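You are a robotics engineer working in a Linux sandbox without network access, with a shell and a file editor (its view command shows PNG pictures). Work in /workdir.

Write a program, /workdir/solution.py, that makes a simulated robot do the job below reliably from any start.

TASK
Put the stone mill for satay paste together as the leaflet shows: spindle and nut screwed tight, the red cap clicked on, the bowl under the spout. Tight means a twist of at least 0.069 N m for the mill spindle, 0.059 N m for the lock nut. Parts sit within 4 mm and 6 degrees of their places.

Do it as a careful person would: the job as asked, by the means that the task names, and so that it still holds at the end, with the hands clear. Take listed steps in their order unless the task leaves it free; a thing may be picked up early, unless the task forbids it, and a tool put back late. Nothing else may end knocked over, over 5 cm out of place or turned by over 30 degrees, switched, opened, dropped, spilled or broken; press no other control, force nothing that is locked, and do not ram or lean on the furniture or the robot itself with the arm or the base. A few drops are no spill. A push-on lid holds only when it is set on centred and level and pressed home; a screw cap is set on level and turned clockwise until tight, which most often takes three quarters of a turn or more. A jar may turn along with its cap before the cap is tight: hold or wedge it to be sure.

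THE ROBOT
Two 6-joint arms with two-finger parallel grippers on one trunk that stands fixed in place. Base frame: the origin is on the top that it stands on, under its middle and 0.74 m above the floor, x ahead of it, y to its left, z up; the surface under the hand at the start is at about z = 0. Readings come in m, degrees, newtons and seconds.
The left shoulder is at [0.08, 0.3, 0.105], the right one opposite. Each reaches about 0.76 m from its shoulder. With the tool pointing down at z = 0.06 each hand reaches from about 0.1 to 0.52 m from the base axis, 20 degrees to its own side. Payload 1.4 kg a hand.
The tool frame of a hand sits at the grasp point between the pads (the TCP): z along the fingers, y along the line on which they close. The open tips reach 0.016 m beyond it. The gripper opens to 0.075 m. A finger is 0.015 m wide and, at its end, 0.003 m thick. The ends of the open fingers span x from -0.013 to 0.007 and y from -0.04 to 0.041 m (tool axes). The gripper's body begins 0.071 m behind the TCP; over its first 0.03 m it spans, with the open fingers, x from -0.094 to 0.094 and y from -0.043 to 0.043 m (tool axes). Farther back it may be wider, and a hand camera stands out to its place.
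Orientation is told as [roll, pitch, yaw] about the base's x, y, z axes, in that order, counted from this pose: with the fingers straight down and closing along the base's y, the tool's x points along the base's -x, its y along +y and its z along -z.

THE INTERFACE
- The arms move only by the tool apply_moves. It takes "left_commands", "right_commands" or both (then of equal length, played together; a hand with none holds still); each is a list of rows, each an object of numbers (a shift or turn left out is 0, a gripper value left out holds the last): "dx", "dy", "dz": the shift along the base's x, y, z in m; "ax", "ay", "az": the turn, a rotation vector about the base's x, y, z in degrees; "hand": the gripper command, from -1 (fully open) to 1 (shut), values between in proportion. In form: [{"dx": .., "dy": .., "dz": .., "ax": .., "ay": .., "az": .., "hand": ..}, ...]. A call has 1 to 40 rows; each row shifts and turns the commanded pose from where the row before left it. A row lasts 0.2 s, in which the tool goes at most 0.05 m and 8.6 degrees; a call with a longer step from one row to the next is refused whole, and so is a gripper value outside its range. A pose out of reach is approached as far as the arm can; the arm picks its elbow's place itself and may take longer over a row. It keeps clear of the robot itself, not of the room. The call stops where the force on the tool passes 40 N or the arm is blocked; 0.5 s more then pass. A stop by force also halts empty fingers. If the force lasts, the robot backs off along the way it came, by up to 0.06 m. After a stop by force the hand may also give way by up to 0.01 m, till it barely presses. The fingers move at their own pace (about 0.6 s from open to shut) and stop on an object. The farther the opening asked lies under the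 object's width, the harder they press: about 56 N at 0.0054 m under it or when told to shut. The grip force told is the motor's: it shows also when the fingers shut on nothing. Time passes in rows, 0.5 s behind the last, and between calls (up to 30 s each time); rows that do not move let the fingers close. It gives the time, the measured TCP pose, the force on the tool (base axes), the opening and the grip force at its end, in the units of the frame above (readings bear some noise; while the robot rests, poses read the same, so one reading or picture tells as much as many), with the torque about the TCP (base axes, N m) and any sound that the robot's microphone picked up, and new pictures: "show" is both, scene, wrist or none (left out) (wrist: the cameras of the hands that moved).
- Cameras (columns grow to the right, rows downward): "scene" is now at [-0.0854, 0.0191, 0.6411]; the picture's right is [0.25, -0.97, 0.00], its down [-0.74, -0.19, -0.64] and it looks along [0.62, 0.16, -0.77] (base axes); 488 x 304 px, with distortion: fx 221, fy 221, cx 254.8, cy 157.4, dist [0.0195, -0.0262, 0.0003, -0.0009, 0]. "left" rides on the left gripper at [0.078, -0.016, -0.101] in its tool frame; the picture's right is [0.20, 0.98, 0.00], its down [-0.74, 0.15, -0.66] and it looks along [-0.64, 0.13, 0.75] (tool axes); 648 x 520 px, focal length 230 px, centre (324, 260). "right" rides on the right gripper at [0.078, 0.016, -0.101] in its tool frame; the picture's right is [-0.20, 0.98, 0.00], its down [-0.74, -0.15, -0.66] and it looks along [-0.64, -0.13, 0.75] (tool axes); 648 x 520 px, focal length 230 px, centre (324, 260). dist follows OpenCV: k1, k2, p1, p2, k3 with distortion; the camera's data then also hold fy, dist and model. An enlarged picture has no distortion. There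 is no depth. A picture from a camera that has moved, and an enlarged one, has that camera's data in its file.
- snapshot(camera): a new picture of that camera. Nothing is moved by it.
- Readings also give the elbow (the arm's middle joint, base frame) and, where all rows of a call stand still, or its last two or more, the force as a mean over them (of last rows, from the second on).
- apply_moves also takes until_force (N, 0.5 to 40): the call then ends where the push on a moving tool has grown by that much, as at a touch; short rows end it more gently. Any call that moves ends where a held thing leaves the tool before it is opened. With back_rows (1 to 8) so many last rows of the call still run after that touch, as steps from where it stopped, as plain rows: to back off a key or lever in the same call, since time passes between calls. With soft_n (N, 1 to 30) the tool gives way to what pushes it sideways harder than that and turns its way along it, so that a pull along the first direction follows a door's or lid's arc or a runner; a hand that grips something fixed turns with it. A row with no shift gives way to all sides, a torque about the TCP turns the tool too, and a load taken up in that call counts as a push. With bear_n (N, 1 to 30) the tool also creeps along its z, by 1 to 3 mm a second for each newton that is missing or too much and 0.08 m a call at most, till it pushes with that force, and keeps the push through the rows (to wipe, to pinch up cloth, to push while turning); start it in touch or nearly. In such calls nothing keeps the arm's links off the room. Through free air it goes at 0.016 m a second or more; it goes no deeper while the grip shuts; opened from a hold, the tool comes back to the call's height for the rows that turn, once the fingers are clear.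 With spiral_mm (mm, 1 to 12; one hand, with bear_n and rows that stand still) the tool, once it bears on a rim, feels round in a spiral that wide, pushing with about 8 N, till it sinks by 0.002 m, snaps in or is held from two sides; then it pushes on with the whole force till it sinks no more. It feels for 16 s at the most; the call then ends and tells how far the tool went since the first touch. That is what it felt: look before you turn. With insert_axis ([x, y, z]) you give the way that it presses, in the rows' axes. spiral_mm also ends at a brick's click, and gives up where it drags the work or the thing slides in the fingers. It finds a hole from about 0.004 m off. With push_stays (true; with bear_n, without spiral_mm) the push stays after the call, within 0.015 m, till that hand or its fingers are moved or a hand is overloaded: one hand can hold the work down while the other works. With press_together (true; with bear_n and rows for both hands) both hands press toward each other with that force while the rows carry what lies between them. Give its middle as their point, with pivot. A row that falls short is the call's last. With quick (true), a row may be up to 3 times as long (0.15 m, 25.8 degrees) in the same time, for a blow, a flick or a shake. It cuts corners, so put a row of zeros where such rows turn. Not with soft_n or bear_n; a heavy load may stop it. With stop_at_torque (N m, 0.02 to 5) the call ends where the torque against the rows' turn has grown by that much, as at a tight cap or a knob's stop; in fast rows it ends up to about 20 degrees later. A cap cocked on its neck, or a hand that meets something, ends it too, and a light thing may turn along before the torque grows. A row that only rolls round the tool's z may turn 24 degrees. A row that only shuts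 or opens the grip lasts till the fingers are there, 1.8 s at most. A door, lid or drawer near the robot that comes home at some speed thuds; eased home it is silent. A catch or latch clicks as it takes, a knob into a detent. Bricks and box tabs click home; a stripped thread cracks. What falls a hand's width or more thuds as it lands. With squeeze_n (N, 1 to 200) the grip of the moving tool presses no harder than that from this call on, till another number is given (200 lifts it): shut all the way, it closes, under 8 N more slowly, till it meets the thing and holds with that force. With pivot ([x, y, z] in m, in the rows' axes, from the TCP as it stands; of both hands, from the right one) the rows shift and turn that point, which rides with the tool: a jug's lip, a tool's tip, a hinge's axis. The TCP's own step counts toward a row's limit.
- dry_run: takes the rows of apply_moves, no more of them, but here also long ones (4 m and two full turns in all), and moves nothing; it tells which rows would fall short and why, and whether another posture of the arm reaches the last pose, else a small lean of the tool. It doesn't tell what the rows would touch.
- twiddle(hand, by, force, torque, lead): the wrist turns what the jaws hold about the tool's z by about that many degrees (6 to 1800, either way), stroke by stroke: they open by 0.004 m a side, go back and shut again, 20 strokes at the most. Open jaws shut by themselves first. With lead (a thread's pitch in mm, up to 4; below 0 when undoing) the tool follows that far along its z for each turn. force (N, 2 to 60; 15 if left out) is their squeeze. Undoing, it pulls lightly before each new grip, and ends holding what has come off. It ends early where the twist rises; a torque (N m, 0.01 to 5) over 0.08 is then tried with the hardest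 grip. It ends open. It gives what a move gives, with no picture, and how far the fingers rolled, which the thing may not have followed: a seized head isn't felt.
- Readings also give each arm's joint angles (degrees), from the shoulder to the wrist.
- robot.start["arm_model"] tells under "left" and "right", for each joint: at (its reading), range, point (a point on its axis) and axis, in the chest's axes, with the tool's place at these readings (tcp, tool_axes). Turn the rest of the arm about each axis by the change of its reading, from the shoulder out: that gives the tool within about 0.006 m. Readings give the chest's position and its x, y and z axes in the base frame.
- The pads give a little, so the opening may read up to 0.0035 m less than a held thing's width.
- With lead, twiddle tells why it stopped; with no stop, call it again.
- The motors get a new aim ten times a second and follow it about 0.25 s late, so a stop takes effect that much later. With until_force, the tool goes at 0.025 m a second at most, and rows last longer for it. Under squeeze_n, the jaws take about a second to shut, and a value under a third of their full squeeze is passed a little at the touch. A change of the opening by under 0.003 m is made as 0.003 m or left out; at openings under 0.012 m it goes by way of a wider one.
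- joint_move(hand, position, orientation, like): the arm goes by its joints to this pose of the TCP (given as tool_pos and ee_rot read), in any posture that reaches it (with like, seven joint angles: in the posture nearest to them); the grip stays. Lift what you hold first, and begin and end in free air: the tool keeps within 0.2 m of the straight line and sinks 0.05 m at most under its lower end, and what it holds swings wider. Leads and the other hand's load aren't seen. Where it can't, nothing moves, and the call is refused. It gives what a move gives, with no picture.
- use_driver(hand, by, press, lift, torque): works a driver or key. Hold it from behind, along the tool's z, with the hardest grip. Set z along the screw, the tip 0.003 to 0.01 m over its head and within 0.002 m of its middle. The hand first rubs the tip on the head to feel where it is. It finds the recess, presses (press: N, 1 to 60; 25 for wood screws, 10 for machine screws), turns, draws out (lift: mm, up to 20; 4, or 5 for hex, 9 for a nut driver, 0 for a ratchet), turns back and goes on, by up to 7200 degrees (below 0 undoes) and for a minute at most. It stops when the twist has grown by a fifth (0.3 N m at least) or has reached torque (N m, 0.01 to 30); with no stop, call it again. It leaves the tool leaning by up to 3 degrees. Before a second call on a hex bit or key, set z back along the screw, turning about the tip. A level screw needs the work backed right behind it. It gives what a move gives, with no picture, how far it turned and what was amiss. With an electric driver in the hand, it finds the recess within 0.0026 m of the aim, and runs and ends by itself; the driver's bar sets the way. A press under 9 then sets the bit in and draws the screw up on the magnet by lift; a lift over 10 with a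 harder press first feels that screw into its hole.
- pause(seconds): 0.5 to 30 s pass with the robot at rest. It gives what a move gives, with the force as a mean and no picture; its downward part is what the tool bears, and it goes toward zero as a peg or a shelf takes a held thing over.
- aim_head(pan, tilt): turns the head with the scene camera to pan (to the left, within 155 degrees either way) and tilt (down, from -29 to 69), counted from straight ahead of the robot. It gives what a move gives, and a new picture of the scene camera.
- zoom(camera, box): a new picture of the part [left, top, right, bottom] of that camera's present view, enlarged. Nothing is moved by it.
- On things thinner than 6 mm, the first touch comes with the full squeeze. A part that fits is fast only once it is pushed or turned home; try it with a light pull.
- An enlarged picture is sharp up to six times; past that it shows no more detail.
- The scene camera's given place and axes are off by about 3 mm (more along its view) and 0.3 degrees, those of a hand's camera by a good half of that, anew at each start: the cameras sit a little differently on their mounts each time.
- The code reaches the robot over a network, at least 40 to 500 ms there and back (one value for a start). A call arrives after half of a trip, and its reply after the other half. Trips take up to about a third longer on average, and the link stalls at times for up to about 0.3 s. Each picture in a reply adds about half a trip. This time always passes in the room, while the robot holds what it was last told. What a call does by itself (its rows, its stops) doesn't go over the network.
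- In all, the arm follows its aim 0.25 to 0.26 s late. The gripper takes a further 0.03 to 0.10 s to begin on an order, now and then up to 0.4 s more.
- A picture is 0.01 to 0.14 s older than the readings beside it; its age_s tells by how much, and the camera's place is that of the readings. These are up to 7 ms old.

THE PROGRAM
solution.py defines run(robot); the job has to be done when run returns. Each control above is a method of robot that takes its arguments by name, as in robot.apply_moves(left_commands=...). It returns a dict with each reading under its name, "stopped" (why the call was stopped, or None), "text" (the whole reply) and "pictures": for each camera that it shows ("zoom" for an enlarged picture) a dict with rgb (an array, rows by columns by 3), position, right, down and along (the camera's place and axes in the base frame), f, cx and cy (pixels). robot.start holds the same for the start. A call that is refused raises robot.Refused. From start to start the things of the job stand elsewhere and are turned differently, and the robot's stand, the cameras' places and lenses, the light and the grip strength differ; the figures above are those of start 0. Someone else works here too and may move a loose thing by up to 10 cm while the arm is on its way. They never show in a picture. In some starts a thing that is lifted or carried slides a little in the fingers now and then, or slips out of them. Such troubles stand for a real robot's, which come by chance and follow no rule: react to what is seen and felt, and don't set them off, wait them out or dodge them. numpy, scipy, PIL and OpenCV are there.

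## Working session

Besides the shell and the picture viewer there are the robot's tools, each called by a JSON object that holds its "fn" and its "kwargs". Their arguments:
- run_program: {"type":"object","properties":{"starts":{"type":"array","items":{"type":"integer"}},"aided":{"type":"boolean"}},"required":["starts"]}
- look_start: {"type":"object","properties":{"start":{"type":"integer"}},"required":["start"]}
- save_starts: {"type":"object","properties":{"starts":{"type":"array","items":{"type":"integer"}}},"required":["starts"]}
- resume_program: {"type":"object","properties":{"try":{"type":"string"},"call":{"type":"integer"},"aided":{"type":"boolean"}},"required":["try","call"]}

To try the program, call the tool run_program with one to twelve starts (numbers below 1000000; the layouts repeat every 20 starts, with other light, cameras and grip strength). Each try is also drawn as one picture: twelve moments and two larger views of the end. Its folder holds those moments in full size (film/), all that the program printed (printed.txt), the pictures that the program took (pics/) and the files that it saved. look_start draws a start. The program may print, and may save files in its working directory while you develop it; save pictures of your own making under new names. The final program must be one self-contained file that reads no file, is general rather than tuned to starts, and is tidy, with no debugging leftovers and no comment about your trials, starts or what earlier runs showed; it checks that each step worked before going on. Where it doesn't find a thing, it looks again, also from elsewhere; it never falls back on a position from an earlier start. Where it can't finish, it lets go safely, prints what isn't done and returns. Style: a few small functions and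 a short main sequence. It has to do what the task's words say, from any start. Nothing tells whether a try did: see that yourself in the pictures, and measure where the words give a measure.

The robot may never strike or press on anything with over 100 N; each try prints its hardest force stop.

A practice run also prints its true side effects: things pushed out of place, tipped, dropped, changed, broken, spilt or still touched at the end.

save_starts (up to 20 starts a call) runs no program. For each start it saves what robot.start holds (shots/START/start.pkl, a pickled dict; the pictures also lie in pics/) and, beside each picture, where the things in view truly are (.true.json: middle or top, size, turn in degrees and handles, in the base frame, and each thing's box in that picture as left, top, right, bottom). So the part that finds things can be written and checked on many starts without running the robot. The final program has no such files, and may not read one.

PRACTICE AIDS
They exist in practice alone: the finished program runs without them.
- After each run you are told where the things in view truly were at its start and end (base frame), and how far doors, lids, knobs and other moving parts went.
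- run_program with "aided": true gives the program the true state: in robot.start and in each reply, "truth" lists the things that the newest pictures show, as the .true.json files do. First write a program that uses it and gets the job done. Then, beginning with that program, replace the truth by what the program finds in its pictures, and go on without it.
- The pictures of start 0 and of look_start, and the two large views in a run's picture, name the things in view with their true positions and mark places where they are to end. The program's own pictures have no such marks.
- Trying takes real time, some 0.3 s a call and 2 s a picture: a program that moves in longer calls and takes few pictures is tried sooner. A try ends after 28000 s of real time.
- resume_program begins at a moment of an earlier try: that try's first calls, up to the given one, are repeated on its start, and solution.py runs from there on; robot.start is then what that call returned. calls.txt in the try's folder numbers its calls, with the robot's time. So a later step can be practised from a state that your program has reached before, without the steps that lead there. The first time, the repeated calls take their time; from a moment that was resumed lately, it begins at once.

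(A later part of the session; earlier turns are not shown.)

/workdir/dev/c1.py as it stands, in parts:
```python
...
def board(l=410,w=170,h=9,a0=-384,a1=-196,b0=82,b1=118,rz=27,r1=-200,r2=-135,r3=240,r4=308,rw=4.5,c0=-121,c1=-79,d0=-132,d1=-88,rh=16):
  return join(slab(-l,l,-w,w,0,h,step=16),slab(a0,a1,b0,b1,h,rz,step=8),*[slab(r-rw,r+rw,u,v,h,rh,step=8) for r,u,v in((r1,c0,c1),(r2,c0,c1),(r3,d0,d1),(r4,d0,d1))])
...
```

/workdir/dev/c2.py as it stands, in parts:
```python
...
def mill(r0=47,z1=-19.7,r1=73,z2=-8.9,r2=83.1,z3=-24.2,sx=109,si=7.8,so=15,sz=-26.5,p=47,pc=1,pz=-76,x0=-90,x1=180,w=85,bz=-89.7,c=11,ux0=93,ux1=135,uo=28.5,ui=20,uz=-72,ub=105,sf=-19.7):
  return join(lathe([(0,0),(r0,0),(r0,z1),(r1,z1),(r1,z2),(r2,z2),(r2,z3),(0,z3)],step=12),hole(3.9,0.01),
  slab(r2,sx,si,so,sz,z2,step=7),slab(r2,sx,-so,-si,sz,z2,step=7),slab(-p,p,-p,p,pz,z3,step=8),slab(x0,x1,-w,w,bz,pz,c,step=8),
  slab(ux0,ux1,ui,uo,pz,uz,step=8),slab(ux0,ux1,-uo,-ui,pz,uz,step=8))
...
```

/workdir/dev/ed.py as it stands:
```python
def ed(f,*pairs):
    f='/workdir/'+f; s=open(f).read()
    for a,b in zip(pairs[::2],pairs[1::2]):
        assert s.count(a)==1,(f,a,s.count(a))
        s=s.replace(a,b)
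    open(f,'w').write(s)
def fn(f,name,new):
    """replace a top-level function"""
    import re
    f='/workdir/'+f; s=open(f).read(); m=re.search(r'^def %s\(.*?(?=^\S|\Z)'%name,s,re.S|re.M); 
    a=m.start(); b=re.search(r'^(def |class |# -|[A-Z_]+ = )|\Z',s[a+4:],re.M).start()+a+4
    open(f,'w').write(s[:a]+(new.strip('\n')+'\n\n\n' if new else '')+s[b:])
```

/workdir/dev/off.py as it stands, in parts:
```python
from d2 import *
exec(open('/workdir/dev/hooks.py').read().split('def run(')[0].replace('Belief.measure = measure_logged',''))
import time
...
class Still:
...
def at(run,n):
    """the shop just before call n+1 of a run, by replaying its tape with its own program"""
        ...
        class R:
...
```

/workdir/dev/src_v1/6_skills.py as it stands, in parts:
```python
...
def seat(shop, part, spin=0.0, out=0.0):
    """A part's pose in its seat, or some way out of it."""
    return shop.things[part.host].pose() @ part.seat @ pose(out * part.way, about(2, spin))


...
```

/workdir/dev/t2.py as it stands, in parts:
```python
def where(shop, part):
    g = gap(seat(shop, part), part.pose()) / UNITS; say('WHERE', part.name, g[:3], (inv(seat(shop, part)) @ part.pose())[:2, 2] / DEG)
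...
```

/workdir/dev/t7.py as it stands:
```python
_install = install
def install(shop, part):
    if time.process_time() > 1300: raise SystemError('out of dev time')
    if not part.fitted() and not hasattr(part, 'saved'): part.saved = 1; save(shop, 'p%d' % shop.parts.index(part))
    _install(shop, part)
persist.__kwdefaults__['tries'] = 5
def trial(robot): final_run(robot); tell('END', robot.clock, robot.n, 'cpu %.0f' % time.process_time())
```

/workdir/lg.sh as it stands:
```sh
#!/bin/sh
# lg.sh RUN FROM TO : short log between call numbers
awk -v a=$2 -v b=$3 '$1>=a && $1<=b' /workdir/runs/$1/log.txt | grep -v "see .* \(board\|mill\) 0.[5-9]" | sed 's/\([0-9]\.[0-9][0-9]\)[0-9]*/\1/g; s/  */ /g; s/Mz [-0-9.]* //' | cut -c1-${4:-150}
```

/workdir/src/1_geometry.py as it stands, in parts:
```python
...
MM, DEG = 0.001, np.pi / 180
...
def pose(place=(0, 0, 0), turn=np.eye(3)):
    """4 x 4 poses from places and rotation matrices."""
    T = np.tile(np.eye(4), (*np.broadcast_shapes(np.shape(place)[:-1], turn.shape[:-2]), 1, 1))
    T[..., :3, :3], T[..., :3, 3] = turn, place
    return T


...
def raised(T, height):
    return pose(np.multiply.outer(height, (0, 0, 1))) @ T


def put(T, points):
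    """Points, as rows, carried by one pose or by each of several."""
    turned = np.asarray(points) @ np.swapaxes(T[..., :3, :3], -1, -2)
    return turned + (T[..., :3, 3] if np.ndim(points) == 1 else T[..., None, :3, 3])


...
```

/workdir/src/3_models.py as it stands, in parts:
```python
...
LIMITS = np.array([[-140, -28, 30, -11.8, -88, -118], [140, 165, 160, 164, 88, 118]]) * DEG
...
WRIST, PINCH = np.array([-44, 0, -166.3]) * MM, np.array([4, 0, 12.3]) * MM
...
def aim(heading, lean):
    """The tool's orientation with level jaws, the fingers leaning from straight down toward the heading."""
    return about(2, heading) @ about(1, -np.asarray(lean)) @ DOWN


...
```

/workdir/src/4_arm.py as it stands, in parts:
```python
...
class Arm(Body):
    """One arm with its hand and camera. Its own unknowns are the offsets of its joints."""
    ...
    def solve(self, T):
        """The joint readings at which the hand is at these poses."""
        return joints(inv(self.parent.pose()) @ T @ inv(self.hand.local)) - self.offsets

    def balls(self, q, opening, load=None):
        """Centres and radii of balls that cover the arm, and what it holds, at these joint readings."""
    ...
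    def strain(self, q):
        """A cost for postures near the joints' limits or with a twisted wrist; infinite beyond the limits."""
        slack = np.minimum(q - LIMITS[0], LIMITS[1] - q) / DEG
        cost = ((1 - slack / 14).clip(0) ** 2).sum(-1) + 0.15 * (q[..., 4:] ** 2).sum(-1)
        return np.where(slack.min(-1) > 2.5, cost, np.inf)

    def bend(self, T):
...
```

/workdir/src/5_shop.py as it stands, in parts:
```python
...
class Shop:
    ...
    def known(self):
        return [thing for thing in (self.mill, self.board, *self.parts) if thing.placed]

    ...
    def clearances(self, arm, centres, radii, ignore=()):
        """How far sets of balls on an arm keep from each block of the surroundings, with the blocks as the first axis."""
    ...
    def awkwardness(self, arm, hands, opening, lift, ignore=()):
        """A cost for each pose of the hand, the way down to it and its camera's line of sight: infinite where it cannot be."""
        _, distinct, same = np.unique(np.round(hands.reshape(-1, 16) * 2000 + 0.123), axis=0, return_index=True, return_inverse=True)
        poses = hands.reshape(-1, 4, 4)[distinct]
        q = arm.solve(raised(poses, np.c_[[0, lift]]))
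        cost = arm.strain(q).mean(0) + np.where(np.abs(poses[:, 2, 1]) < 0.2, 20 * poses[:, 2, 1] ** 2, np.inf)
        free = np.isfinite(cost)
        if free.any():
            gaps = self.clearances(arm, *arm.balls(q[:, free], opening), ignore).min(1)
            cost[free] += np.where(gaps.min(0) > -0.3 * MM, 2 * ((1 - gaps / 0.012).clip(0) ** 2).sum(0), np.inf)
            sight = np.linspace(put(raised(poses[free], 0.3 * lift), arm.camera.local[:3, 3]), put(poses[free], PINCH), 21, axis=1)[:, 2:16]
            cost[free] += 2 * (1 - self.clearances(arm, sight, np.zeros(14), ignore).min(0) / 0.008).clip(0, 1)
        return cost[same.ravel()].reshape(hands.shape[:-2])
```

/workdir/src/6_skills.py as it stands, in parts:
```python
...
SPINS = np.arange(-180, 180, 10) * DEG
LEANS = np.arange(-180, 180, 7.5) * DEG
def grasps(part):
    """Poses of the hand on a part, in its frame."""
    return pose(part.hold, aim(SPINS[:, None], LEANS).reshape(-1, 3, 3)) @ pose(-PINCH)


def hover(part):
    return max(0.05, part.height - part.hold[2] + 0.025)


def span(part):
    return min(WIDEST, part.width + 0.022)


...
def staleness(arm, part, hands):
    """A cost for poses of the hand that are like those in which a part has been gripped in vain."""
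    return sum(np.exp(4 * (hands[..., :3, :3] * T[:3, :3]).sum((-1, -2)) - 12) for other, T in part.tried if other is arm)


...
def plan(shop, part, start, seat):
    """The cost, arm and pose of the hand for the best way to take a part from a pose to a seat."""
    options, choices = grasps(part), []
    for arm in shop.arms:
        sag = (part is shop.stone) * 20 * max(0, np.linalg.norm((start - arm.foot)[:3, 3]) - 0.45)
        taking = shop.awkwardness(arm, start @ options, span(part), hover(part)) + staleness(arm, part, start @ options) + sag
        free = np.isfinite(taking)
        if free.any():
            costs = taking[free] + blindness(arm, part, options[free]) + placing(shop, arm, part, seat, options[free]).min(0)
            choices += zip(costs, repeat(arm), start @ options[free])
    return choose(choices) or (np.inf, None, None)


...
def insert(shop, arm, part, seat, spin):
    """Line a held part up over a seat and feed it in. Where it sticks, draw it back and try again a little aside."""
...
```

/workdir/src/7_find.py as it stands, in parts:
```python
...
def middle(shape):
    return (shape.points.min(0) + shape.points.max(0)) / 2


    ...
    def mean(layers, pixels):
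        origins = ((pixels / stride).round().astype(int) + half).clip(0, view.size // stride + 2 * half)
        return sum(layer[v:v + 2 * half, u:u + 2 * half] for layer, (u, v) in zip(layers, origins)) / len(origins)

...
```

```bash
cd /workdir && ls runs | tail -12 && ls runs/023_start57 | head -30 && tail -30 runs/023_start57/log.txt | cut -c1-200 && cat dev/pics.py dev/ed.py sm.sh
```

```text
021_start38
022_start15
023_start40
023_start42
023_start44
023_start45
023_start46
023_start47
023_start48
023_start53
023_start55
023_start57
calls.txt
film
film.png
log.txt
obs.pkl
ov_0006.jpg
ov_0019.jpg
ov_0021.jpg
ov_0022.jpg
ov_0024.jpg
ov_0025.jpg
ov_0027.jpg
ov_0028.jpg
ov_0031.jpg
ov_0032.jpg
ov_0034.jpg
ov_0035.jpg
ov_0037.jpg
ov_0038.jpg
ov_0041.jpg
ov_0042.jpg
ov_0044.jpg
ov_0049.jpg
ov_0050.jpg
ov_0053.jpg
ov_0059.jpg
ov_0070.jpg
ov_0072.jpg
ov_0076.jpg
ov_0078.jpg
1156 1602s see scene f887 mill 0.80 [-0.   -0.01 -0.   -0.   -0.   -0.  ] 
1157 1602s see scene f1078 mill 0.81 [-0.01  0.   -0.    0.   -0.   -0.  ] 
1170 1602s see scene f1012 board 0.70 [-0.    0.01 -0.02 -0.   -0.   -0.  ] 
1170 1602s see scene f1012 mill 0.82 [-0. -0. -0.  0. -0. -0.] 
1170 1602s MATCH scene crank grip 0.88 10
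1170 1602s see scene f1012 crank grip 0.98 [-0.58  1.42 -0.16  0.02 -0.    0.93] 
1170 1602s FOUND crank grip 0.88 10 [559.8  -19.46  27.07] tilt 47 None
1170 1602s MATCH scene red cap 0.77 12
1170 1602s see scene f1012 red cap 0.83 [ 0.48 -0.06  0.67  0.09 -0.14  0.31] 
1170 1602s FOUND red cap 0.77 12 [207.89 -59.61  17.54] tilt 10 None
1170 1602s MATCH scene feed hopper 0.72 37
1170 1602s see scene f1012 feed hopper 0.85 [-0.39  0.87  1.1   0.07 -0.14 -0.52] 
1170 1602s FOUND feed hopper 0.72 37 [368.58 193.76  43.97] tilt 0 None
1170 1602s MATCH scene bowl 0.65 43
1170 1602s see scene f1012 bowl 0.66 [-0.51 -0.29 -0.28 -0.98  0.83  0.41] 
1170 1602s FOUND bowl 0.65 43 [ 511.97 -270.04   23.53] tilt 2 None
1171 1633s   mv r 20 [ 120.65  226.06 -272.99]  p [ 524.8 -107.1  123.5] F [-5.0, -2.1, -1.7] Mz -0.04 o 20.7 0.2 
1172 1633s see right f230 mill 0.65 [ 0.83  0.98  0.1   0.09  0.01 -0.11] 
1172 1633s see right f230 board 0.75 [-0.37 -0.26 -0.05 -0.09  0.12 -0.05] 
1172 1633s LOOK crank grip right 6 6 0.84 22
1173 1633s MATCH right crank grip 0.82 25
1173 1633s see right f700 crank grip 0.89 [ 0.08 -0.1  -0.07  0.31  0.83 -3.41] 
1173 1633s FOUND crank grip 0.82 25 [562.48 -21.77  25.54] tilt 47 None
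1174 1640s   mv r 20 [-122.9  -226.99  272.83]  p [ 399.2 -332.9  393.1] F [-2.3, 1.6, -4.2] Mz -0.06 o 20.7 0.1 
1175 1640s see scene f1243 crank grip 0.92 [ 2.33 -0.54 -0.37 -0.32 -0.16 -0.94] 
1175 1640s TRUTH crank grip [0.562, -0.024, 0.025] -79.0 47 belief [563.01 -19.93  24.25] out -151.8 spin 164.4
1175 1640s crank grip: there is no way to hold it
1176 1643s   mv l 10 [ 0.1   0.23 80.27]  p [406.7 330.2 476.4] F [-0.4, -0.9, -3.4] Mz 0.01 o 39.2 0.0 
1177 1646s   mv r 10 [ 0.28 -0.27 80.49]  p [ 401.  -331.5  474.7] F [-1.5, 0.1, -3.6] Mz 0.01 o 20.7 0.1 
1177 1646s END 1645.8 1177 cpu 272
from off import *
# pics.py cols RUN:n ... the overlay (or raw picture) nearest at or before call n
ims=[];T={}
for a in sys.argv[2:]:
    r,n=a.split(':'); raw=n.endswith('r'); r=r.replace('_','_start'); n=int(n.rstrip('r'))
    if not raw:
        while not os.path.exists(f:=f'/workdir/runs/{r}/ov_{n:04d}.jpg'): n-=1
        im=cv2.imread(f)[...,::-1].copy()
    else:
        if r not in T: T[r]=tape(r)[1]
        while not T[r][n-1][2].get('pictures'): n-=1
        k,p=list(T[r][n-1][2]['pictures'].items())[0]; im=(255*(p['rgb']/255)**.7).astype('u1')
        if p['down'][2]>0: im=im[::-1,::-1].copy()
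    W=min(520,1500//int(sys.argv[1])); im=cv2.resize(im,(W,int(W*im.shape[0]/im.shape[1])),interpolation=cv2.INTER_AREA)
    cv2.putText(im,'%s:%d'%(a.split(':')[0],n),(3,18),0,.6,(255,255,0),2); ims.append(im)
tile(ims,int(sys.argv[1]))
def ed(f,*pairs):
    f='/workdir/'+f; s=open(f).read()
    for a,b in zip(pairs[::2],pairs[1::2]):
        assert s.count(a)==1,(f,a,s.count(a))
        s=s.replace(a,b)
    open(f,'w').write(s)
def fn(f,name,new):
    """replace a top-level function"""
    import re
    f='/workdir/'+f; s=open(f).read(); m=re.search(r'^def %s\(.*?(?=^\S|\Z)'%name,s,re.S|re.M); 
    a=m.start(); b=re.search(r'^(def |class |# -|[A-Z_]+ = )|\Z',s[a+4:],re.M).start()+a+4
    open(f,'w').write(s[:a]+(new.strip('\n')+'\n\n\n' if new else '')+s[b:])
#!/bin/sh
# sm.sh RUN [FROM TO]: events
awk -v a=${2:-0} -v b=${3:-99999} '$1>=a && $1<=b' /workdir/runs/$1/log.txt | grep "PLAN\|STUCK\|SWING\|TIGHTEN\|heard\|^[0-9]* [0-9]*s [a-z ]*: \|LOOK\|MATCH [lr]\|left the tool\|blocked\|DONE" | sed 's/\([0-9]\.[0-9][0-9]\)[0-9]*/\1/g; s/  */ /g; s/ [0-9]*s / /; s/ mv .*\(heard\|stopped\)/ \1/; s/\[[^]]*\] seat//; s/; the comm.*//' | cut -c1-100 | tr '\n' ';'; echo
```

```bash
cd /workdir && export OMP_NUM_THREADS=1 OPENBLAS_NUM_THREADS=1 && python3 dev/pics.py 3 023_57:1172r 023_57:1173r 023_57:1175r
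```

```text
(no output)
```

View /tmp/a.png

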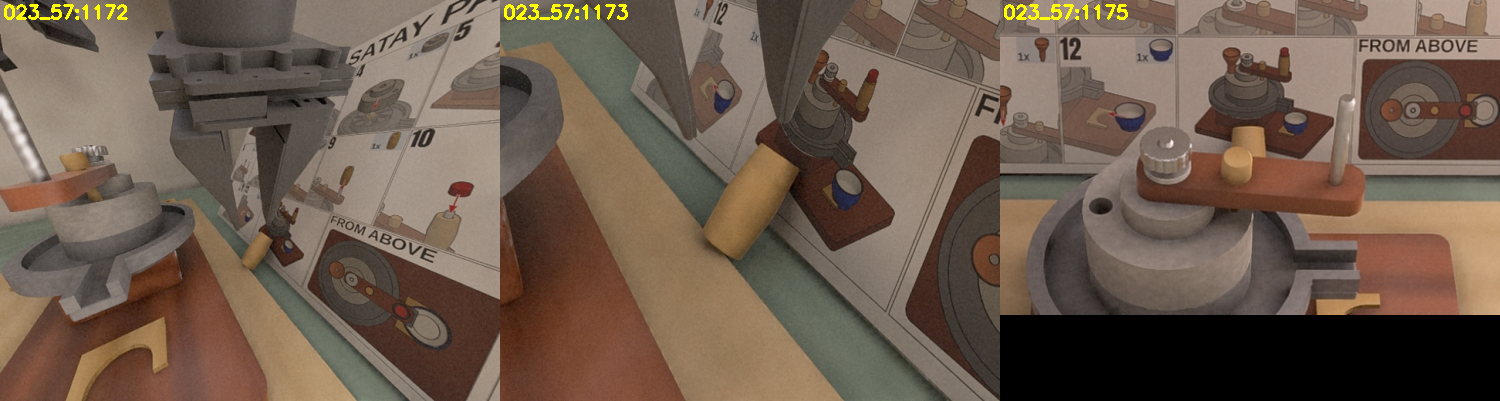

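```bash
cd /workdir && export OMP_NUM_THREADS=1 OPENBLAS_NUM_THREADS=1 && cp -r src dev/src_v4 && cat > /tmp/e1.py <<'E'
import sys; sys.path.insert(0,'/workdir/dev')
from ed import *
fn('src/6_skills.py','placing','''
def burden(shop, arm, part, hands):
    """A cost for poses of the hand in which the heavy stone bends the arm: far out, or with the fingers leaning much."""
    reach = np.linalg.norm((hands - arm.foot)[..., :3, 3], axis=-1)
    return (part is shop.stone) * (20 * (reach - 0.45).clip(0) + 6 * (0.77 + hands[..., 2, 2]).clip(0))


def placing(shop, arm, part, seat, options, out=0.0):
    """The cost of putting a part in a seat, for each of its spins there and each of these grasps."""
    cost = 0
    for stage in seat.stages:
        hands, lift = raised(stage.pose(SPINS), out)[:, None] @ options, (seat.hover() - stage.pose())[2, 3] - out
        cost = np.maximum(cost, shop.awkwardness(arm, hands, part.width + 0.012, lift, [part]) + burden(shop, arm, part, hands))
    return cost + (part.keyed and seat is part.seat) * (np.abs(SPINS) + 0.7 * (SPINS != 0))[:, None]
''')
ed('src/6_skills.py','''        sag = (part is shop.stone) * 20 * max(0, np.linalg.norm((start - arm.foot)[:3, 3]) - 0.45)
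        taking = shop.awkwardness(arm, start @ options, span(part), hover(part)) + staleness(arm, part, start @ options) + sag
''','''        hands = start @ options
        taking = shop.awkwardness(arm, hands, span(part), hover(part)) + staleness(arm, part, hands) + burden(shop, arm, part, hands)
''','repeat(arm), start @ options[free])','repeat(arm), hands[free])')
ed('src/4_arm.py','''        """A cost for postures near the joints' limits or with a twisted wrist; infinite beyond the limits."""
        slack = np.minimum(q - LIMITS[0], LIMITS[1] - q) / DEG
        cost = ((1 - slack / 14).clip(0) ** 2).sum(-1) + 0.15 * (q[..., 4:] ** 2).sum(-1)
        return np.where(slack.min(-1) > 2.5, cost, np.inf)
''','''        """A cost for postures near the joints' limits, stretched or with a twisted wrist; infinite beyond the limits or the table's side."""
        slack = np.minimum(q - LIMITS[0], LIMITS[1] - q) / DEG
        cost = ((1 - slack / 14).clip(0) ** 2).sum(-1) + 0.15 * (q[..., 4:] ** 2).sum(-1) + ((q[..., 2] / DEG - 130) / 30).clip(0) ** 2
        return np.where((slack.min(-1) > 2.5) & (q[..., 0] * self.side < 60 * DEG), cost, np.inf)
''')
E
python3 /tmp/e1.py; ./build.sh dev/t7.py; cat dev/d2.py | head -40; cat dev/m7.py dev/m9.py
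```

```text
1661 solution.py
import glob,pickle,sys
from PIL import Image
for _f in sorted(glob.glob('/workdir/src/[1-9]_*.py')): exec(compile(open(_f).read(),_f,'exec'))
np.set_printoptions(precision=2,suppress=True,linewidth=200)
def fixed(T):
    b=Body(); b.local=T; return b
def V(p): return View(p,fixed(camera_pose(p)))
def D(*s): return np.diag((np.array(s)*UNITS)**2)
def overlay(view,items,k=1,screens=(),text=None,gamma=.7,dot=1):
    im=cv2.resize((255*(view.rgb/255)**gamma).astype('u1'),None,fx=k,fy=k,interpolation=cv2.INTER_CUBIC)
    for n,(shape,T) in enumerate(items):
        for u in view.pixels(T,shape.points[view.outline(shape,T,screens)]):
            cv2.circle(im,tuple(int(x) for x in np.round(((u+.5)*k-.5)*16)),int(dot*12),[(0,255,0),(0,255,255),(255,0,255),(255,255,0)][n%4],-1,cv2.LINE_AA,4)
    if view.camera.pose()[2,1]>0: im=im[::-1,::-1].copy()
    if text: cv2.putText(im,text,(4,16),0,.55,(255,255,0),1,cv2.LINE_AA)
    return im
def tile(ims,cols,out='/tmp/a.png',w=None):
    if w: ims=[cv2.resize(i,(w,int(w*i.shape[0]/i.shape[1])),interpolation=cv2.INTER_AREA) for i in ims]
    H=max(i.shape[0] for i in ims);W=max(i.shape[1] for i in ims)
    M=np.zeros((H*((len(ims)+cols-1)//cols),W*cols,3),'u1')
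    for n,i in enumerate(ims): M[n//cols*H:n//cols*H+i.shape[0],n%cols*W:n%cols*W+i.shape[1]]=i
    Image.fromarray(M).save(out)
def survey_data(s):
    f=glob.glob(f'/workdir/runs/00[78]_start{s}/log.pkl')[-1]; log=pickle.load(open(f,'rb')); truth={}
    for t,r in log[:18]:
        for x in r.get('truth',[]): truth[x['name']]=x
    return [r['pictures']['zoom'] for t,r in log if t=='survey'],truth
def defaults(make):
    import inspect
    return {k:p.default for k,p in inspect.signature(make).parameters.items() if p.default is not inspect._empty}
def bundle(make,par,free,cases,rounds=8,reach=8,pw=.3):
    """cases: [items=[(view,screens)],T,doubt]; shared named dimensions"""
    par=dict(par); p0=dict(par)
    for c in cases:
        if len(c)<4: c.append(c[1])
    for it in range(rounds):
        rr=max(2.5,reach*(1-it/(rounds-1))**1.5); sh=make(**par); Ds=[]
        for k in free:
            for e in (1e-4,-1e-4):
                s2=make(**{**par,k:par[k]+e})
from off import *
import d2,re
Arm.allows=lambda s,T: True
for run in sys.argv[1:]:
    L=open(f'/workdir/runs/{run}/log.txt').read().split('\n'); out=[]
    for k in range(11):
        try: shop=state(run,'p%d'%k)
        except FileNotFoundError: break
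        p=shop.parts[k]
        if not p.placed: continue
        old=[l for l in L if 'PLAN '+p.name in l]
        if not old: continue
        m=re.search(r'(left|right) cost (\S+) lean (\S+)',old[0])
        t=time.time(); c,a,h=plan(shop,p,p.pose(),p.seat)
        if not a: out.append(p.name.split()[-1]+' none'); continue
        g=inv(p.pose())@h
        out.append('%s %s%s/%s>%s%.1f/%.0f b%.1f'%(p.name.split()[-1],m[1][0],m[2],m[3],a.name[0],c,np.arccos(-g[2,2])/DEG,blindness(a,p,g[None])[0]))
    print(run[-2:],*out,sep='; ')
from h4 import *
Arm.allows=lambda s,T: True
for s in map(int,sys.argv[1:]):
    shop,t,v=setup(s,True); out=[]
    for p in shop.parts:
        if p.placed:
            pts=put(p.pose(),p.shape.points); 
            for dz in np.arange(-8,20,.5)*MM:
                if shop.room(pts+(0,0,dz),p).min()>0: break
            if p.pose()[2,2]>.97: p.local=pose(p.local[:3,3],about(2,np.arctan2(*p.local[1::-1,0])))
            else: p.local=raised(p.local,dz)
            if p.pose()[2,2]>.97: p.local[2,3]=.009 if p is shop.spindle else max(0.0,.009*(shop.room(put(p.pose(),[(0,0,0)])*(1,1,0)+(0,0,.005))[0]<0)) if p.name not in('brass ring','white washer') else .016
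    for p in shop.parts:
        if p.placed:
            t0=time.time(); c,a,h=plan(shop,p,p.pose(),p.seat); txt='%s t%.0f %s%.1f'%(p.name.split()[-1],np.arccos(p.pose()[2,2])/DEG,a.name[0] if a else '',c)
            if c>=8:
                r=relay(shop,p); txt+=' relay(%s t%.0f: %.1f+%.1f %.0fs)'%(r.place/MM,np.arccos(r.turn[2,2])/DEG,plan(shop,p,p.pose(),r)[0],plan(shop,p,r.pose(),p.seat)[0],time.time()-t0)
            if c>3 or p.pose()[2,2]<.97: out.append(txt)
        seated(shop,p)
    print(s,*out,sep='; ',flush=True)
```

```bash
cd /workdir && export OMP_NUM_THREADS=1 OPENBLAS_NUM_THREADS=1 && python3 - <<'E'
import sys; sys.path.insert(0,'/workdir/dev')
from ed import *
ed('src/5_shop.py','np.where(np.abs(poses[:, 2, 1]) < 0.2, 20 * poses[:, 2, 1] ** 2, np.inf)','np.where(np.abs(poses[:, 2, 1]) < 0.6, 20 * poses[:, 2, 1] ** 2, np.inf)')
E
cat > dev/n1.py <<'E'
from off import *
Arm.allows=lambda s,T: True
shop=at('023_57',1091); p=shop.grip
print(p.placed, put(p.pose(),middle(p.shape)), p.pose()[:3,2], shop.board.pose()[:3,3], shop.mill.pose()[:3,3])
t=time.time()
c,a,h=plan(shop,p,p.pose(),p.seat); print(c,a and a.name,h, time.time()-t)
opts=grasps(p)
for arm in shop.arms:
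    hands=p.pose()@opts; c=shop.awkwardness(arm,hands,span(p),hover(p))
    for k in np.argsort(c)[:6]:
        print(arm.name,'%.1f'%c[k],hands[k][:3,2],hands[k][:3,1],arm.solve(hands[k])/DEG)
E
cd dev; python3 n1.py
```

```text
True [ 0.56 -0.02  0.03] [0.74 0.02 0.67] [ 0.37 -0.01 -0.  ] [0.41 0.03 0.1 ]
inf None None 0.045481204986572266
left inf [0.74 0.02 0.67] [ 0.67 -0.12 -0.73] [-36.35 -10.69 134.95 194.53  25.94 -66.81]
left inf [0.74 0.15 0.65] [ 0.67 -0.12 -0.73] [-38.97 -14.88 144.66 193.53  34.56 -62.69]
left inf [0.73 0.28 0.62] [ 0.67 -0.12 -0.73] [-41.32 -22.73 162.67 189.38  42.6  -57.3 ]
left inf [0.71 0.4  0.58] [ 0.67 -0.12 -0.73] [-43.35 -29.76 179.78 187.36  49.84 -50.1 ]
left inf [0.67 0.52 0.53] [ 0.67 -0.12 -0.73] [-45.04 -28.02 179.78 196.41  56.01 -40.35]
left inf [0.63 0.62 0.47] [ 0.67 -0.12 -0.73] [ -46.37  -25.76  179.78 -151.6    60.72  -27.32]
right inf [0.74 0.02 0.67] [ 0.67 -0.12 -0.73] [  39.9   -16.62  150.52  185.34  -26.21 -130.71]
right inf [0.74 0.15 0.65] [ 0.67 -0.12 -0.73] [  38.16  -10.06  134.85  189.17  -18.86 -127.36]
right inf [0.73 0.28 0.62] [ 0.67 -0.12 -0.73] [  36.08   -5.61  124.09  190.92  -10.92 -124.7 ]
right inf [0.71 0.4  0.58] [ 0.67 -0.12 -0.73] [  33.68   -2.    115.8   191.65   -2.47 -122.65]
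right inf [0.67 0.52 0.53] [ 0.67 -0.12 -0.73] [  31.01    1.22  109.19  191.55    6.39 -121.17]
right inf [0.63 0.62 0.47] [ 0.67 -0.12 -0.73] [  28.17    4.29  103.91  190.6    15.57 -120.24]
```

```bash
cd /workdir && export OMP_NUM_THREADS=1 OPENBLAS_NUM_THREADS=1 && cat > dev/n1.py <<'E'
from off import *
Arm.allows=lambda s,T: True
shop=at('023_57',1091); p=shop.grip
names=['robot']*6+['leaflet','wall']+[t.name+str(i) for t in shop.known() for i in range(len(t.shape.blocks))]
for hold in (24,36,42):
  for op in (span(p),p.width+.012):
    opts=pose((0,0,hold*MM), aim(SPINS[:, None], LEANS).reshape(-1, 3, 3)) @ pose(-PINCH)
    for arm in shop.arms[1:]:
        hands=p.pose()@opts; q=arm.solve(raised(hands,np.c_[[0,.05]])); s=arm.strain(q).mean(0); ok=np.isfinite(s)&(np.abs(hands[:,2,1])<.7)
        hands=hands[ok]; C,R=arm.balls(q[:,ok],op); g=shop.clearances(arm,C,R).min(1)
        for k in np.argsort(-g.min(0))[:4]:
            b=g[:,k].argmin(); per=shop.clearances(arm,C[:,k,:,None],R[:,None])[b].min(0)
            print(hold,op,arm.name,'%.1f gap %.1f'%(s[ok][k],g[b,k]/MM),names[b],'ball',per.argmin(),hands[k][:3,2],hands[k][:3,1],arm.solve(hands[k])/DEG)
E
cd dev; python3 n1.py
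```

```text
24 0.046 right 0.1 gap -0.7 leaflet ball 1 [ 0.38  0.67 -0.64] [-0.47  0.73  0.49] [ 18.45  44.49 119.74  58.13  32.89   6.79]
24 0.046 right 0.3 gap -1.2 leaflet ball 1 [ 0.27  0.65 -0.71] [-0.47  0.73  0.49] [ 18.47  36.74 137.35  39.59  34.01   2.28]
24 0.046 right 0.1 gap -4.4 leaflet ball 66 [ 0.29  0.79 -0.54] [-0.55  0.6   0.58] [ 15.8   41.5  121.2   60.3   44.45   4.29]
24 0.046 right 0.0 gap -5.7 mill5 ball 76 [ 0.48  0.68 -0.55] [-0.47  0.73  0.49] [ 18.62  49.37 106.55  74.92  31.05  11.14]
24 0.036000000000000004 right 0.1 gap 2.6 leaflet ball 1 [ 0.38  0.67 -0.64] [-0.47  0.73  0.49] [ 18.45  44.49 119.74  58.13  32.89   6.79]
24 0.036000000000000004 right 0.3 gap -0.6 leaflet ball 66 [ 0.27  0.65 -0.71] [-0.47  0.73  0.49] [ 18.47  36.74 137.35  39.59  34.01   2.28]
24 0.036000000000000004 right 0.1 gap -4.4 leaflet ball 66 [ 0.29  0.79 -0.54] [-0.55  0.6   0.58] [ 15.8   41.5  121.2   60.3   44.45   4.29]
24 0.036000000000000004 right 0.0 gap -5.7 mill5 ball 76 [ 0.48  0.68 -0.55] [-0.47  0.73  0.49] [ 18.62  49.37 106.55  74.92  31.05  11.14]
36 0.046 right 0.1 gap -2.7 leaflet ball 1 [ 0.48  0.68 -0.55] [-0.47  0.73  0.49] [ 18.29  48.27 110.48  71.98  31.3   10.9 ]
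36 0.046 right 0.1 gap -3.3 leaflet ball 1 [ 0.38  0.67 -0.64] [-0.47  0.73  0.49] [ 18.14  42.84 124.58  54.79  33.09   6.52]
36 0.046 right 0.1 gap -5.2 leaflet ball 1 [ 0.39  0.8  -0.46] [-0.55  0.6   0.58] [ 15.46  45.12 111.51  76.01  43.18  10.56]
36 0.046 right 0.0 gap -6.7 mill5 ball 76 [ 0.45  0.54 -0.71] [-0.38  0.84  0.39] [ 21.07  44.18 125.51  51.27  21.45   9.3 ]
36 0.036000000000000004 right 0.1 gap 0.6 leaflet ball 1 [ 0.48  0.68 -0.55] [-0.47  0.73  0.49] [ 18.29  48.27 110.48  71.98  31.3   10.9 ]
36 0.036000000000000004 right 0.1 gap -0.0 leaflet ball 1 [ 0.38  0.67 -0.64] [-0.47  0.73  0.49] [ 18.14  42.84 124.58  54.79  33.09   6.52]
36 0.036000000000000004 right 0.1 gap -1.3 leaflet ball 1 [ 0.39  0.8  -0.46] [-0.55  0.6   0.58] [ 15.46  45.12 111.51  76.01  43.18  10.56]
36 0.036000000000000004 right 0.0 gap -6.7 mill5 ball 76 [ 0.45  0.54 -0.71] [-0.38  0.84  0.39] [ 21.07  44.18 125.51  51.27  21.45   9.3 ]
42 0.046 right 0.1 gap -2.3 mill5 ball 76 [ 0.45  0.54 -0.71] [-0.38  0.84  0.39] [ 20.9   43.22 128.13  49.55  21.57   9.16]
42 0.046 right 0.1 gap -4.1 leaflet ball 1 [ 0.48  0.68 -0.55] [-0.47  0.73  0.49] [ 18.14  47.66 112.54  70.48  31.42  10.79]
42 0.046 right 0.1 gap -4.7 leaflet ball 1 [ 0.38  0.67 -0.64] [-0.47  0.73  0.49] [ 17.99  41.92 127.17  53.05  33.19   6.39]
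42 0.046 right 0.1 gap -6.6 leaflet ball 1 [ 0.39  0.8  -0.46] [-0.55  0.6   0.58] [ 15.33  44.54 113.57  74.47  43.28  10.45]
42 0.036000000000000004 right 0.1 gap -0.7 leaflet ball 1 [ 0.48  0.68 -0.55] [-0.47  0.73  0.49] [ 18.14  47.66 112.54  70.48  31.42  10.79]
42 0.036000000000000004 right 0.1 gap -1.3 leaflet ball 1 [ 0.38  0.67 -0.64] [-0.47  0.73  0.49] [ 17.99  41.92 127.17  53.05  33.19   6.39]
42 0.036000000000000004 right 0.1 gap -2.3 mill5 ball 76 [ 0.45  0.54 -0.71] [-0.38  0.84  0.39] [ 20.9   43.22 128.13  49.55  21.57   9.16]
42 0.036000000000000004 right 0.1 gap -2.7 leaflet ball 1 [ 0.39  0.8  -0.46] [-0.55  0.6   0.58] [ 15.33  44.54 113.57  74.47  43.28  10.45]
```

```bash
cd /workdir && grep -h "MATCH scene" runs/023_*/log.txt runs/021_*/log.txt | awk '$NF<12' | cut -d' ' -f5- | sort | uniq -c | sort -k2 | awk '{$1=""; printf "%s;", $0}'; echo; grep -h "TRUTH bowl" runs/02[13]_*/log.txt | cut -c1-140
```

```text
 crank arm 0.14 -14; crank arm 0.41 4; crank arm 0.43 3; crank arm 0.43 9; crank arm 0.49 6; crank arm 0.49 8; crank arm 0.52 10; crank arm 0.52 7; crank arm 0.54 8; crank arm 0.56 7; crank grip 0.46 2; crank grip 0.47 3; crank grip 0.48 3; crank grip 0.48 4; crank grip 0.49 4; crank grip 0.50 4; crank grip 0.52 5; crank grip 0.53 3; crank grip 0.53 6; crank grip 0.54 6; crank grip 0.57 7; crank grip 0.83 10; crank grip 0.86 10; crank grip 0.86 9; crank grip 0.88 10; crank grip 0.88 9; crank grip 0.89 9; crank grip 0.93 11; crank grip 0.94 11; drive peg 0.00 -inf; drive peg 0.46 2; drive peg 0.48 4; drive peg 0.52 6; drive peg 0.53 6; drive peg 0.54 4; drive peg 0.70 10; drive peg 0.72 3; drive peg 0.73 9; drive peg 0.80 9; lock nut 0.44 2; lock nut 0.52 3; lock nut 0.52 4; lock nut 0.53 5; lock nut 0.55 3; lock nut 0.55 4; lock nut 0.58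 3; lock nut 0.58 5; lock nut 0.61 6; lock nut 0.61 9; lock nut 0.62 5; lock nut 0.64 4; lock nut 0.64 9; lock nut 0.65 10; lock nut 0.66 4; lock nut 0.67 5; lock nut 0.70 11; lock nut 0.73 4; lock nut 0.74 5; lock nut 0.76 4; red cap 0.68 11; red cap 0.83 11; white washer 0.43 2; white washer 0.46 3; white washer 0.49 4; white washer 0.55 7;
1100 1988s TRUTH bowl [0.377, -0.258, 0.025] -117.0 0 belief [ 373.66 -259.52   24.36] out 257.1 spin 154.0
1135 2039s TRUTH bowl [0.415, -0.019, 0.043] -79.0 1 belief [410.86 -22.96  43.45] out 24.3 spin -170.0
1143 2046s TRUTH bowl [0.417, 0.001, 0.042] -78.0 10 belief [411.45  -1.74  43.6 ] out 4.7 spin -169.9
1163 2071s TRUTH bowl [0.416, -0.021, 0.042] -79.0 3 belief [409.77 -23.07  43.02] out 24.2 spin -169.9
1171 2078s TRUTH bowl [0.419, -0.003, 0.046] -74.0 28 belief [414.94   0.84  44.  ] out 0.6 spin -170.0
1199 2132s TRUTH bowl [0.417, -0.012, 0.039] -79.0 0 belief [412.26 -13.85  39.87] out 14.8 spin -145.6
1229 2175s TRUTH bowl [0.413, -0.021, 0.043] -75.0 1 belief [408.92 -22.99  42.28] out 24.2 spin -140.0
1237 2182s TRUTH bowl [0.415, 0.003, 0.039] -75.0 0 belief [411.33   1.99  38.99] out -1.0 spin -139.8
1244 2195s TRUTH bowl [0.415, 0.003, 0.039] -75.0 0 belief [410.95   1.33  39.24] out -0.3 spin -139.8
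1264 2003s TRUTH bowl [0.446, -0.256, 0.025] 141.0 0 belief [ 441.03 -259.25   24.41] out 203.7 spin 92.9
1299 2041s TRUTH bowl [0.411, -0.073, 0.043] -165.0 0 belief [406.03 -76.35  43.22] out 24.5 spin 150.0
1307 2047s TRUTH bowl [0.413, -0.05, 0.039] -165.0 0 belief [407.24 -52.43  39.  ] out 0.2 spin 149.5
1314 2057s TRUTH bowl [0.413, -0.05, 0.039] -165.0 0 belief [406.71 -52.76  39.36] out 0.5 spin 149.5
966 1704s TRUTH bowl [0.451, -0.314, 0.025] -16.0 0 belief [ 445.49 -314.66   25.06] out 163.9 spin 153.7
997 1744s TRUTH bowl [0.364, -0.172, 0.044] 46.0 1 belief [ 358.41 -171.62   43.7 ] out 24.4 spin -140.0
1005 1750s TRUTH bowl [0.366, -0.148, 0.039] 45.0 1 belief [ 360.4  -148.81   39.15] out 1.3 spin -140.3
1012 1762s TRUTH bowl [0.365, -0.148, 0.039] 46.0 0 belief [ 360.1  -148.98   39.23] out 1.1 spin -140.3
963 1652s TRUTH bowl [0.53, -0.253, 0.025] 115.0 0 belief [ 527.21 -251.41   24.81] out 198.6 spin 93.6
996 1692s TRUTH bowl [0.411, -0.076, 0.045] 169.0 1 belief [406.96 -74.08  45.05] out 23.9 spin 150.2
1004 1698s TRUTH bowl [0.412, -0.053, 0.04] 168.0 2 belief [407.98 -52.71  40.7 ] out 1.8 spin 149.9
1011 1709s TRUTH bowl [0.412, -0.053, 0.039] 168.0 0 belief [408.1  -51.73  39.17] out 0.8 spin 149.9
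1091 1576s TRUTH bowl [0.506, -0.267, 0.025] 49.0 0 belief [ 500.5  -269.27   24.83] out 167.1 spin 87.5
1128 1614s TRUTH bowl [0.413, -0.12, 0.043] 106.0 1 belief [ 407.91 -123.35   42.92] out 24.5 spin 140.2
1140 1622s TRUTH bowl [0.414, -0.096, 0.039] 105.0 0 belief [408.48 -98.77  39.73] out -0.4 spin 139.7
1147 1632s TRUTH bowl [0.414, -0.096, 0.039] 105.0 0 belief [408.03 -98.57  39.61] out -0.6 spin 139.7
1153 1639s TRUTH bowl [0.45, -0.323, 0.025] -108.0 0 belief [ 449.09 -326.84   24.25] out 222.6 spin -109.8
1184 1670s TRUTH bowl [0.414, -0.119, 0.046] -44.0 1 belief [ 411.73 -123.46   44.91] out 23.1 spin -40.3
1195 1678s TRUTH bowl [0.418, -0.097, 0.043] -44.0 2 belief [ 416.03 -101.81   42.94] out 1.4 spin -40.2
1202 1688s TRUTH bowl [0.417, -0.098, 0.042] -44.0 8 belief [ 413.08 -102.21   42.22] out 0.8 spin -40.2
1063 1566s TRUTH bowl [0.4, -0.44, 0.025] 146.0 0 belief [ 398.28 -441.89   24.33] out 289.4 spin 87.8
1100 1606s TRUTH bowl [0.415, -0.171, 0.045] -123.0 1 belief [ 411.95 -173.48   44.46] out 25.4 spin 179.9
1111 1613s TRUTH bowl [0.416, -0.147, 0.039] -124.0 1 belief [ 412.64 -149.71   39.75] out 1.1 spin 179.6
1118 1623s TRUTH bowl [0.416, -0.148, 0.039] -124.0 0 belief [ 412.71 -149.1    39.41] out 0.4 spin 179.6
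973 1755s TRUTH bowl [0.41, -0.226, 0.025] -9.0 0 belief [ 406.33 -223.08   24.57] out 225.1 spin 85.9
1002 1794s TRUTH bowl [0.413, -0.022, 0.043] 33.0 1 belief [407.91 -19.26  43.59] out 24.8 spin 129.9
1014 1805s TRUTH bowl [0.414, 0.003, 0.039] 33.0 0 belief [408.85   5.61  39.21] out -0.5 spin 130.1
1021 1818s TRUTH bowl [0.414, 0.003, 0.039] 33.0 0 belief [408.95   5.78  39.28] out -0.6 spin 130.1
1104 1614s TRUTH bowl [0.378, -0.247, 0.025] 95.0 0 belief [ 374.99 -248.26   24.5 ] out 146.6 spin 90.3
1136 1648s TRUTH bowl [0.414, -0.12, 0.043] 105.0 0 belief [ 410.75 -122.41   43.82] out 24.4 spin 100.0
1148 1657s TRUTH bowl [0.414, -0.098, 0.039] 105.0 0 belief [410.5  -98.96  39.62] out 0.8 spin 100.0
1155 1669s TRUTH bowl [0.414, -0.098, 0.039] 105.0 0 belief [410.49 -98.87  39.78] out 0.3 spin 100.0
```

```bash
cd /workdir && export OMP_NUM_THREADS=1 OPENBLAS_NUM_THREADS=1 && ./lg.sh 023_start44 1170 1215 170 | cut -c1-170; python3 dev/pics.py 3 023_44:1183 023_44:1184 023_44:1194 023_44:1195 023_44:1200 023_44:1202
```

```text
1170 1663s mv r 20 [-32.34 197. -0.93] p [ 410. -128.7 98.4] F [-3.2, -0.1, -2.4] o 53.5 9.0 stops so far: 1
1173 1663s see right f672 bowl 0.75 [ 1.53 0.1 0.26 -0.1 -0.88 -0. ] 
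1173 1663s see scene f1257 bowl 0.83 [-0.54 -0.15 -0.16 0.01 0.02 0.01] 
1174 1665s mv r 4 [ -0.85 2.84 -19.45] p [ 408.9 -125.4 78.4] F [-0.1, 0.2, -0.2] o 53.5 9.5 stops so far: 1
1177 1665s see right f700 bowl 0.74 [ 0.48 0.03 0.07 -0.03 -0.01 -0. ] 
1177 1665s see scene f1257 bowl 0.78 [-0.37 -0.13 -0.1 0. 0.01 -0. ] 
1178 1667s mv r 1 [ 0.51 -0.13 -2.32] p [ 410.4 -125.8 76.3] F [4.7, 2.0, 0.2] o 53.5 9.6 stops so far: 1
1178 1667s down [-0.33 -0.98 0.08 -0.15 -0.04 -0.35]
1179 1667s mv r 1 [-1.01 0.28 -2.72] p [ 409.4 -125.3 73.5] F [3.9, 0.5, 0.8] o 53.5 9.4 stops so far: 1
1179 1667s down [-0.05 0.11 0.2 -0.01 0.06 -0.13]
1182 1667s see right f700 bowl 0.73 [ 0.25 0.03 0.04 -0. 0.02 -0. ] 
1182 1667s see scene f1257 bowl 0.76 [-0.41 -0.33 -0.22 -0.01 0.02 -0.04] 
1183 1669s mv r 1 [ 0.9 -0.84 -1.02] p [ 408.8 -124.8 71.4] F [-0.8, 0.5, 0.1] o 53.5 9.4 stops so far: 1
1183 1669s down [ 0.64 1.95 0.96 -0.12 0.04 -0.19]
1184 1670s mv r 1 [ 1.49 -1.33 -1.42] p [ 409.7 -125. 71. ] F [-1.0, 0.7, 0.3] o 53.5 9.7 stops so far: 1
1184 1670s down [-1.22 1.06 -0.04 0.11 -0.16 0.34]
1184 1670s TRUTH bowl [0.41, -0.11, 0.04] -44.0 1 belief [ 411.73 -123.46 44.91] out 23.1 spin -40.3
1185 1671s mv r 2 [ 0.55 2.79 -3.45] p [ 411.5 -123.6 67.8] F [-0.5, -0.6, 0.4] o 53.5 9.4 stops so far: 1
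1185 1671s feed 21.38 1.40 [-0.85 0.99 0.12 -0.06 0.16 -0.13]
1186 1672s mv r 2 [-1.27 3.1 -0.44] p [ 409.7 -120.7 65.8] F [-0.3, -0.3, -0.4] o 53.5 9.9 stops so far: 1
1186 1672s feed 18.39 1.41 [ 0.62 -0.45 -1.56 -0.22 -0.19 0.19]
1187 1673s mv r 2 [0.51 3.18 1.22] p [ 409.2 -117.6 66.1] F [-0.5, 0.8, -1.1] o 53.5 9.1 stops so far: 1
1187 1673s feed 15.54 1.39 [ 0.88 -0.87 -0.95 -0.05 -0.36 0.23]
1188 1674s mv r 2 [0.98 2.94 0.6 ] p [ 410.8 -113.9 68.1] F [-1.0, -1.0, 0.3] o 53.5 10.1 stops so far: 1
1188 1674s feed 11.89 0.80 [-0.71 0.57 1.48 0.29 0.33 0.17]
1189 1675s mv r 2 [-0.65 2.88 -1.81] p [ 410.4 -111.2 67.6] F [-0.7, -0.9, 0.6] o 53.5 9.5 stops so far: 1
1189 1675s feed 9.29 1.14 [-0.4 0.24 1.26 0.25 0.11 -0.28]
1190 1676s mv r 2 [-0.27 2.79 -1.6 ] p [ 412.4 -107.8 67.5] F [-1.7, -0.8, 0.6] o 53.5 9.3 stops so far: 1
1190 1676s feed 5.79 0.71 [-1.78 1.83 1.57 0.27 0.32 -0.06]
1191 1677s mv r 2 [-2.3 2.88 -1.9 ] p [ 411.7 -105.1 67.4] F [-2.2, 0.1, 1.0] o 53.5 9.4 stops so far: 1
1191 1677s feed 3.01 1.11 [-1.43 1.37 1.79 0.29 0.53 0.05]
1192 1678s mv r 2 [-1.62 3.96 -2.22] p [ 412.3 -101.3 67.4] F [-2.5, -1.5, 0.9] o 53.5 9.4 stops so far: 1
1192 1678s feed -0.63 1.53 [-1.9 1.85 2.19 0.45 0.46 -0.01]
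1195 1678s see right f700 bowl 0.70 [ 0.33 0.06 0.07 0.01 -0. -0. ] 
1195 1678s see scene f1256 bowl 0.57 [ 0.05 0.07 0.03 0.01 -0.01 0.01] 
1195 1678s TRUTH bowl [0.41, -0.09, 0.04] -44.0 2 belief [ 416.03 -101.81 42.94] out 1.4 spin -40.2
1196 1680s mv r 1 [ 6.56 -0.94 6.14] p [ 413.6 -102.4 68. ] F [-2.6, -0.6, 0.2] o 53.5 9.4 stops so far: 1
1197 1681s mv r 1 [0. 0. 0.] p [ 414. -102.4 67.9] F [-0.2, 0.3, 0.1] o 66.5 0.0 stops so far: 1
1198 1682s mv r 5 [ 0.25 -0.23 49.95] p [ 415.2 -102.3 114.7] F [-1.0, -0.1, -1.7] o 66.5 0.0 stops so far: 1
1200 1682s see right f310 upper stone 0.73 [-0.02 -0.06 0.03 -0. -0. -0.08] 
1200 1682s see right f310 crank arm 0.94 [-0.03 0.03 -0.11 -0.03 -0.21 -0.39] 
1200 1682s see right f310 bowl 0.40 [ 0.04 0.96 3.37 -2.5 2.06 0.07] 
1201 1688s mv r 20 [ -12.59 -225.34 290.16] p [ 401. -325. 405.4] F [-0.4, 0.8, -0.6] o 66.5 0.0 stops so far: 1
1202 1688s see scene f1218 upper stone 0.81 [ 0.01 0. -0. -0. 0. 0.13] 
1202 1688s see scene f1218 crank arm 0.87 [ 0.02 -0.01 0.06 -0.06 0.13 0.37] 
1202 1688s see scene f1218 bowl 0.47 [-0.07 -0.12 -0.1 -0.07 -0.04 -0.02] 
1202 1688s TRUTH upper stone [0.41, 0.02, 0.12] -89.0 0 belief [412.55 21.97 123.62] out -0.4 spin 1.1
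1202 1688s TRUTH crank arm [0.41, -0.02, 0.18] -91.0 2 belief [411.88 -25.1 181.91] out 0.5 spin -0.8
1202 1688s TRUTH bowl [0.41, -0.09, 0.04] -44.0 8 belief [ 413.08 -102.21 42.22] out 0.8 spin -40.2
1203 1688s see scene f1256 upper stone 0.80 [ 0.01 0.02 -0. -0. 0. 0.52] 
1203 1688s see scene f1256 crank arm 0.86 [ 0.01 -0.05 0.01 -0.06 0.03 0.06] 
1203 1688s see scene f1256 drive peg 0.65 [ 0.53 0.88 -0.06 -0.44 0.05 -1.28] 
1204 1688s see scene f1257 upper stone 0.79 [-0.03 0.02 -0. -0. 0. 1.34] 
1204 1688s see scene f1257 crank arm 0.87 [ 0.05 -0.05 0.07 0. 0.15 0.13] 
1204 1688s see scene f1257 feed hopper 0.90 [ 0.31 0.36 0.07 -0. -0.03 -0.44] 
1205 1688s see scene f1207 upper stone 0.80 [-0.04 -0.01 -0. -0. 0. 0.34] 
1205 1688s see scene f1207 crank arm 0.87 [ 0.01 -0.02 0.02 0. 0.05 0.04] 
1205 1688s see scene f1207 bowl 0.47 [ 0.03 -0.07 -0.02 -0.01 -0.02 -0.02] 
1205 1688s END 1688.2 1205 cpu 186
```

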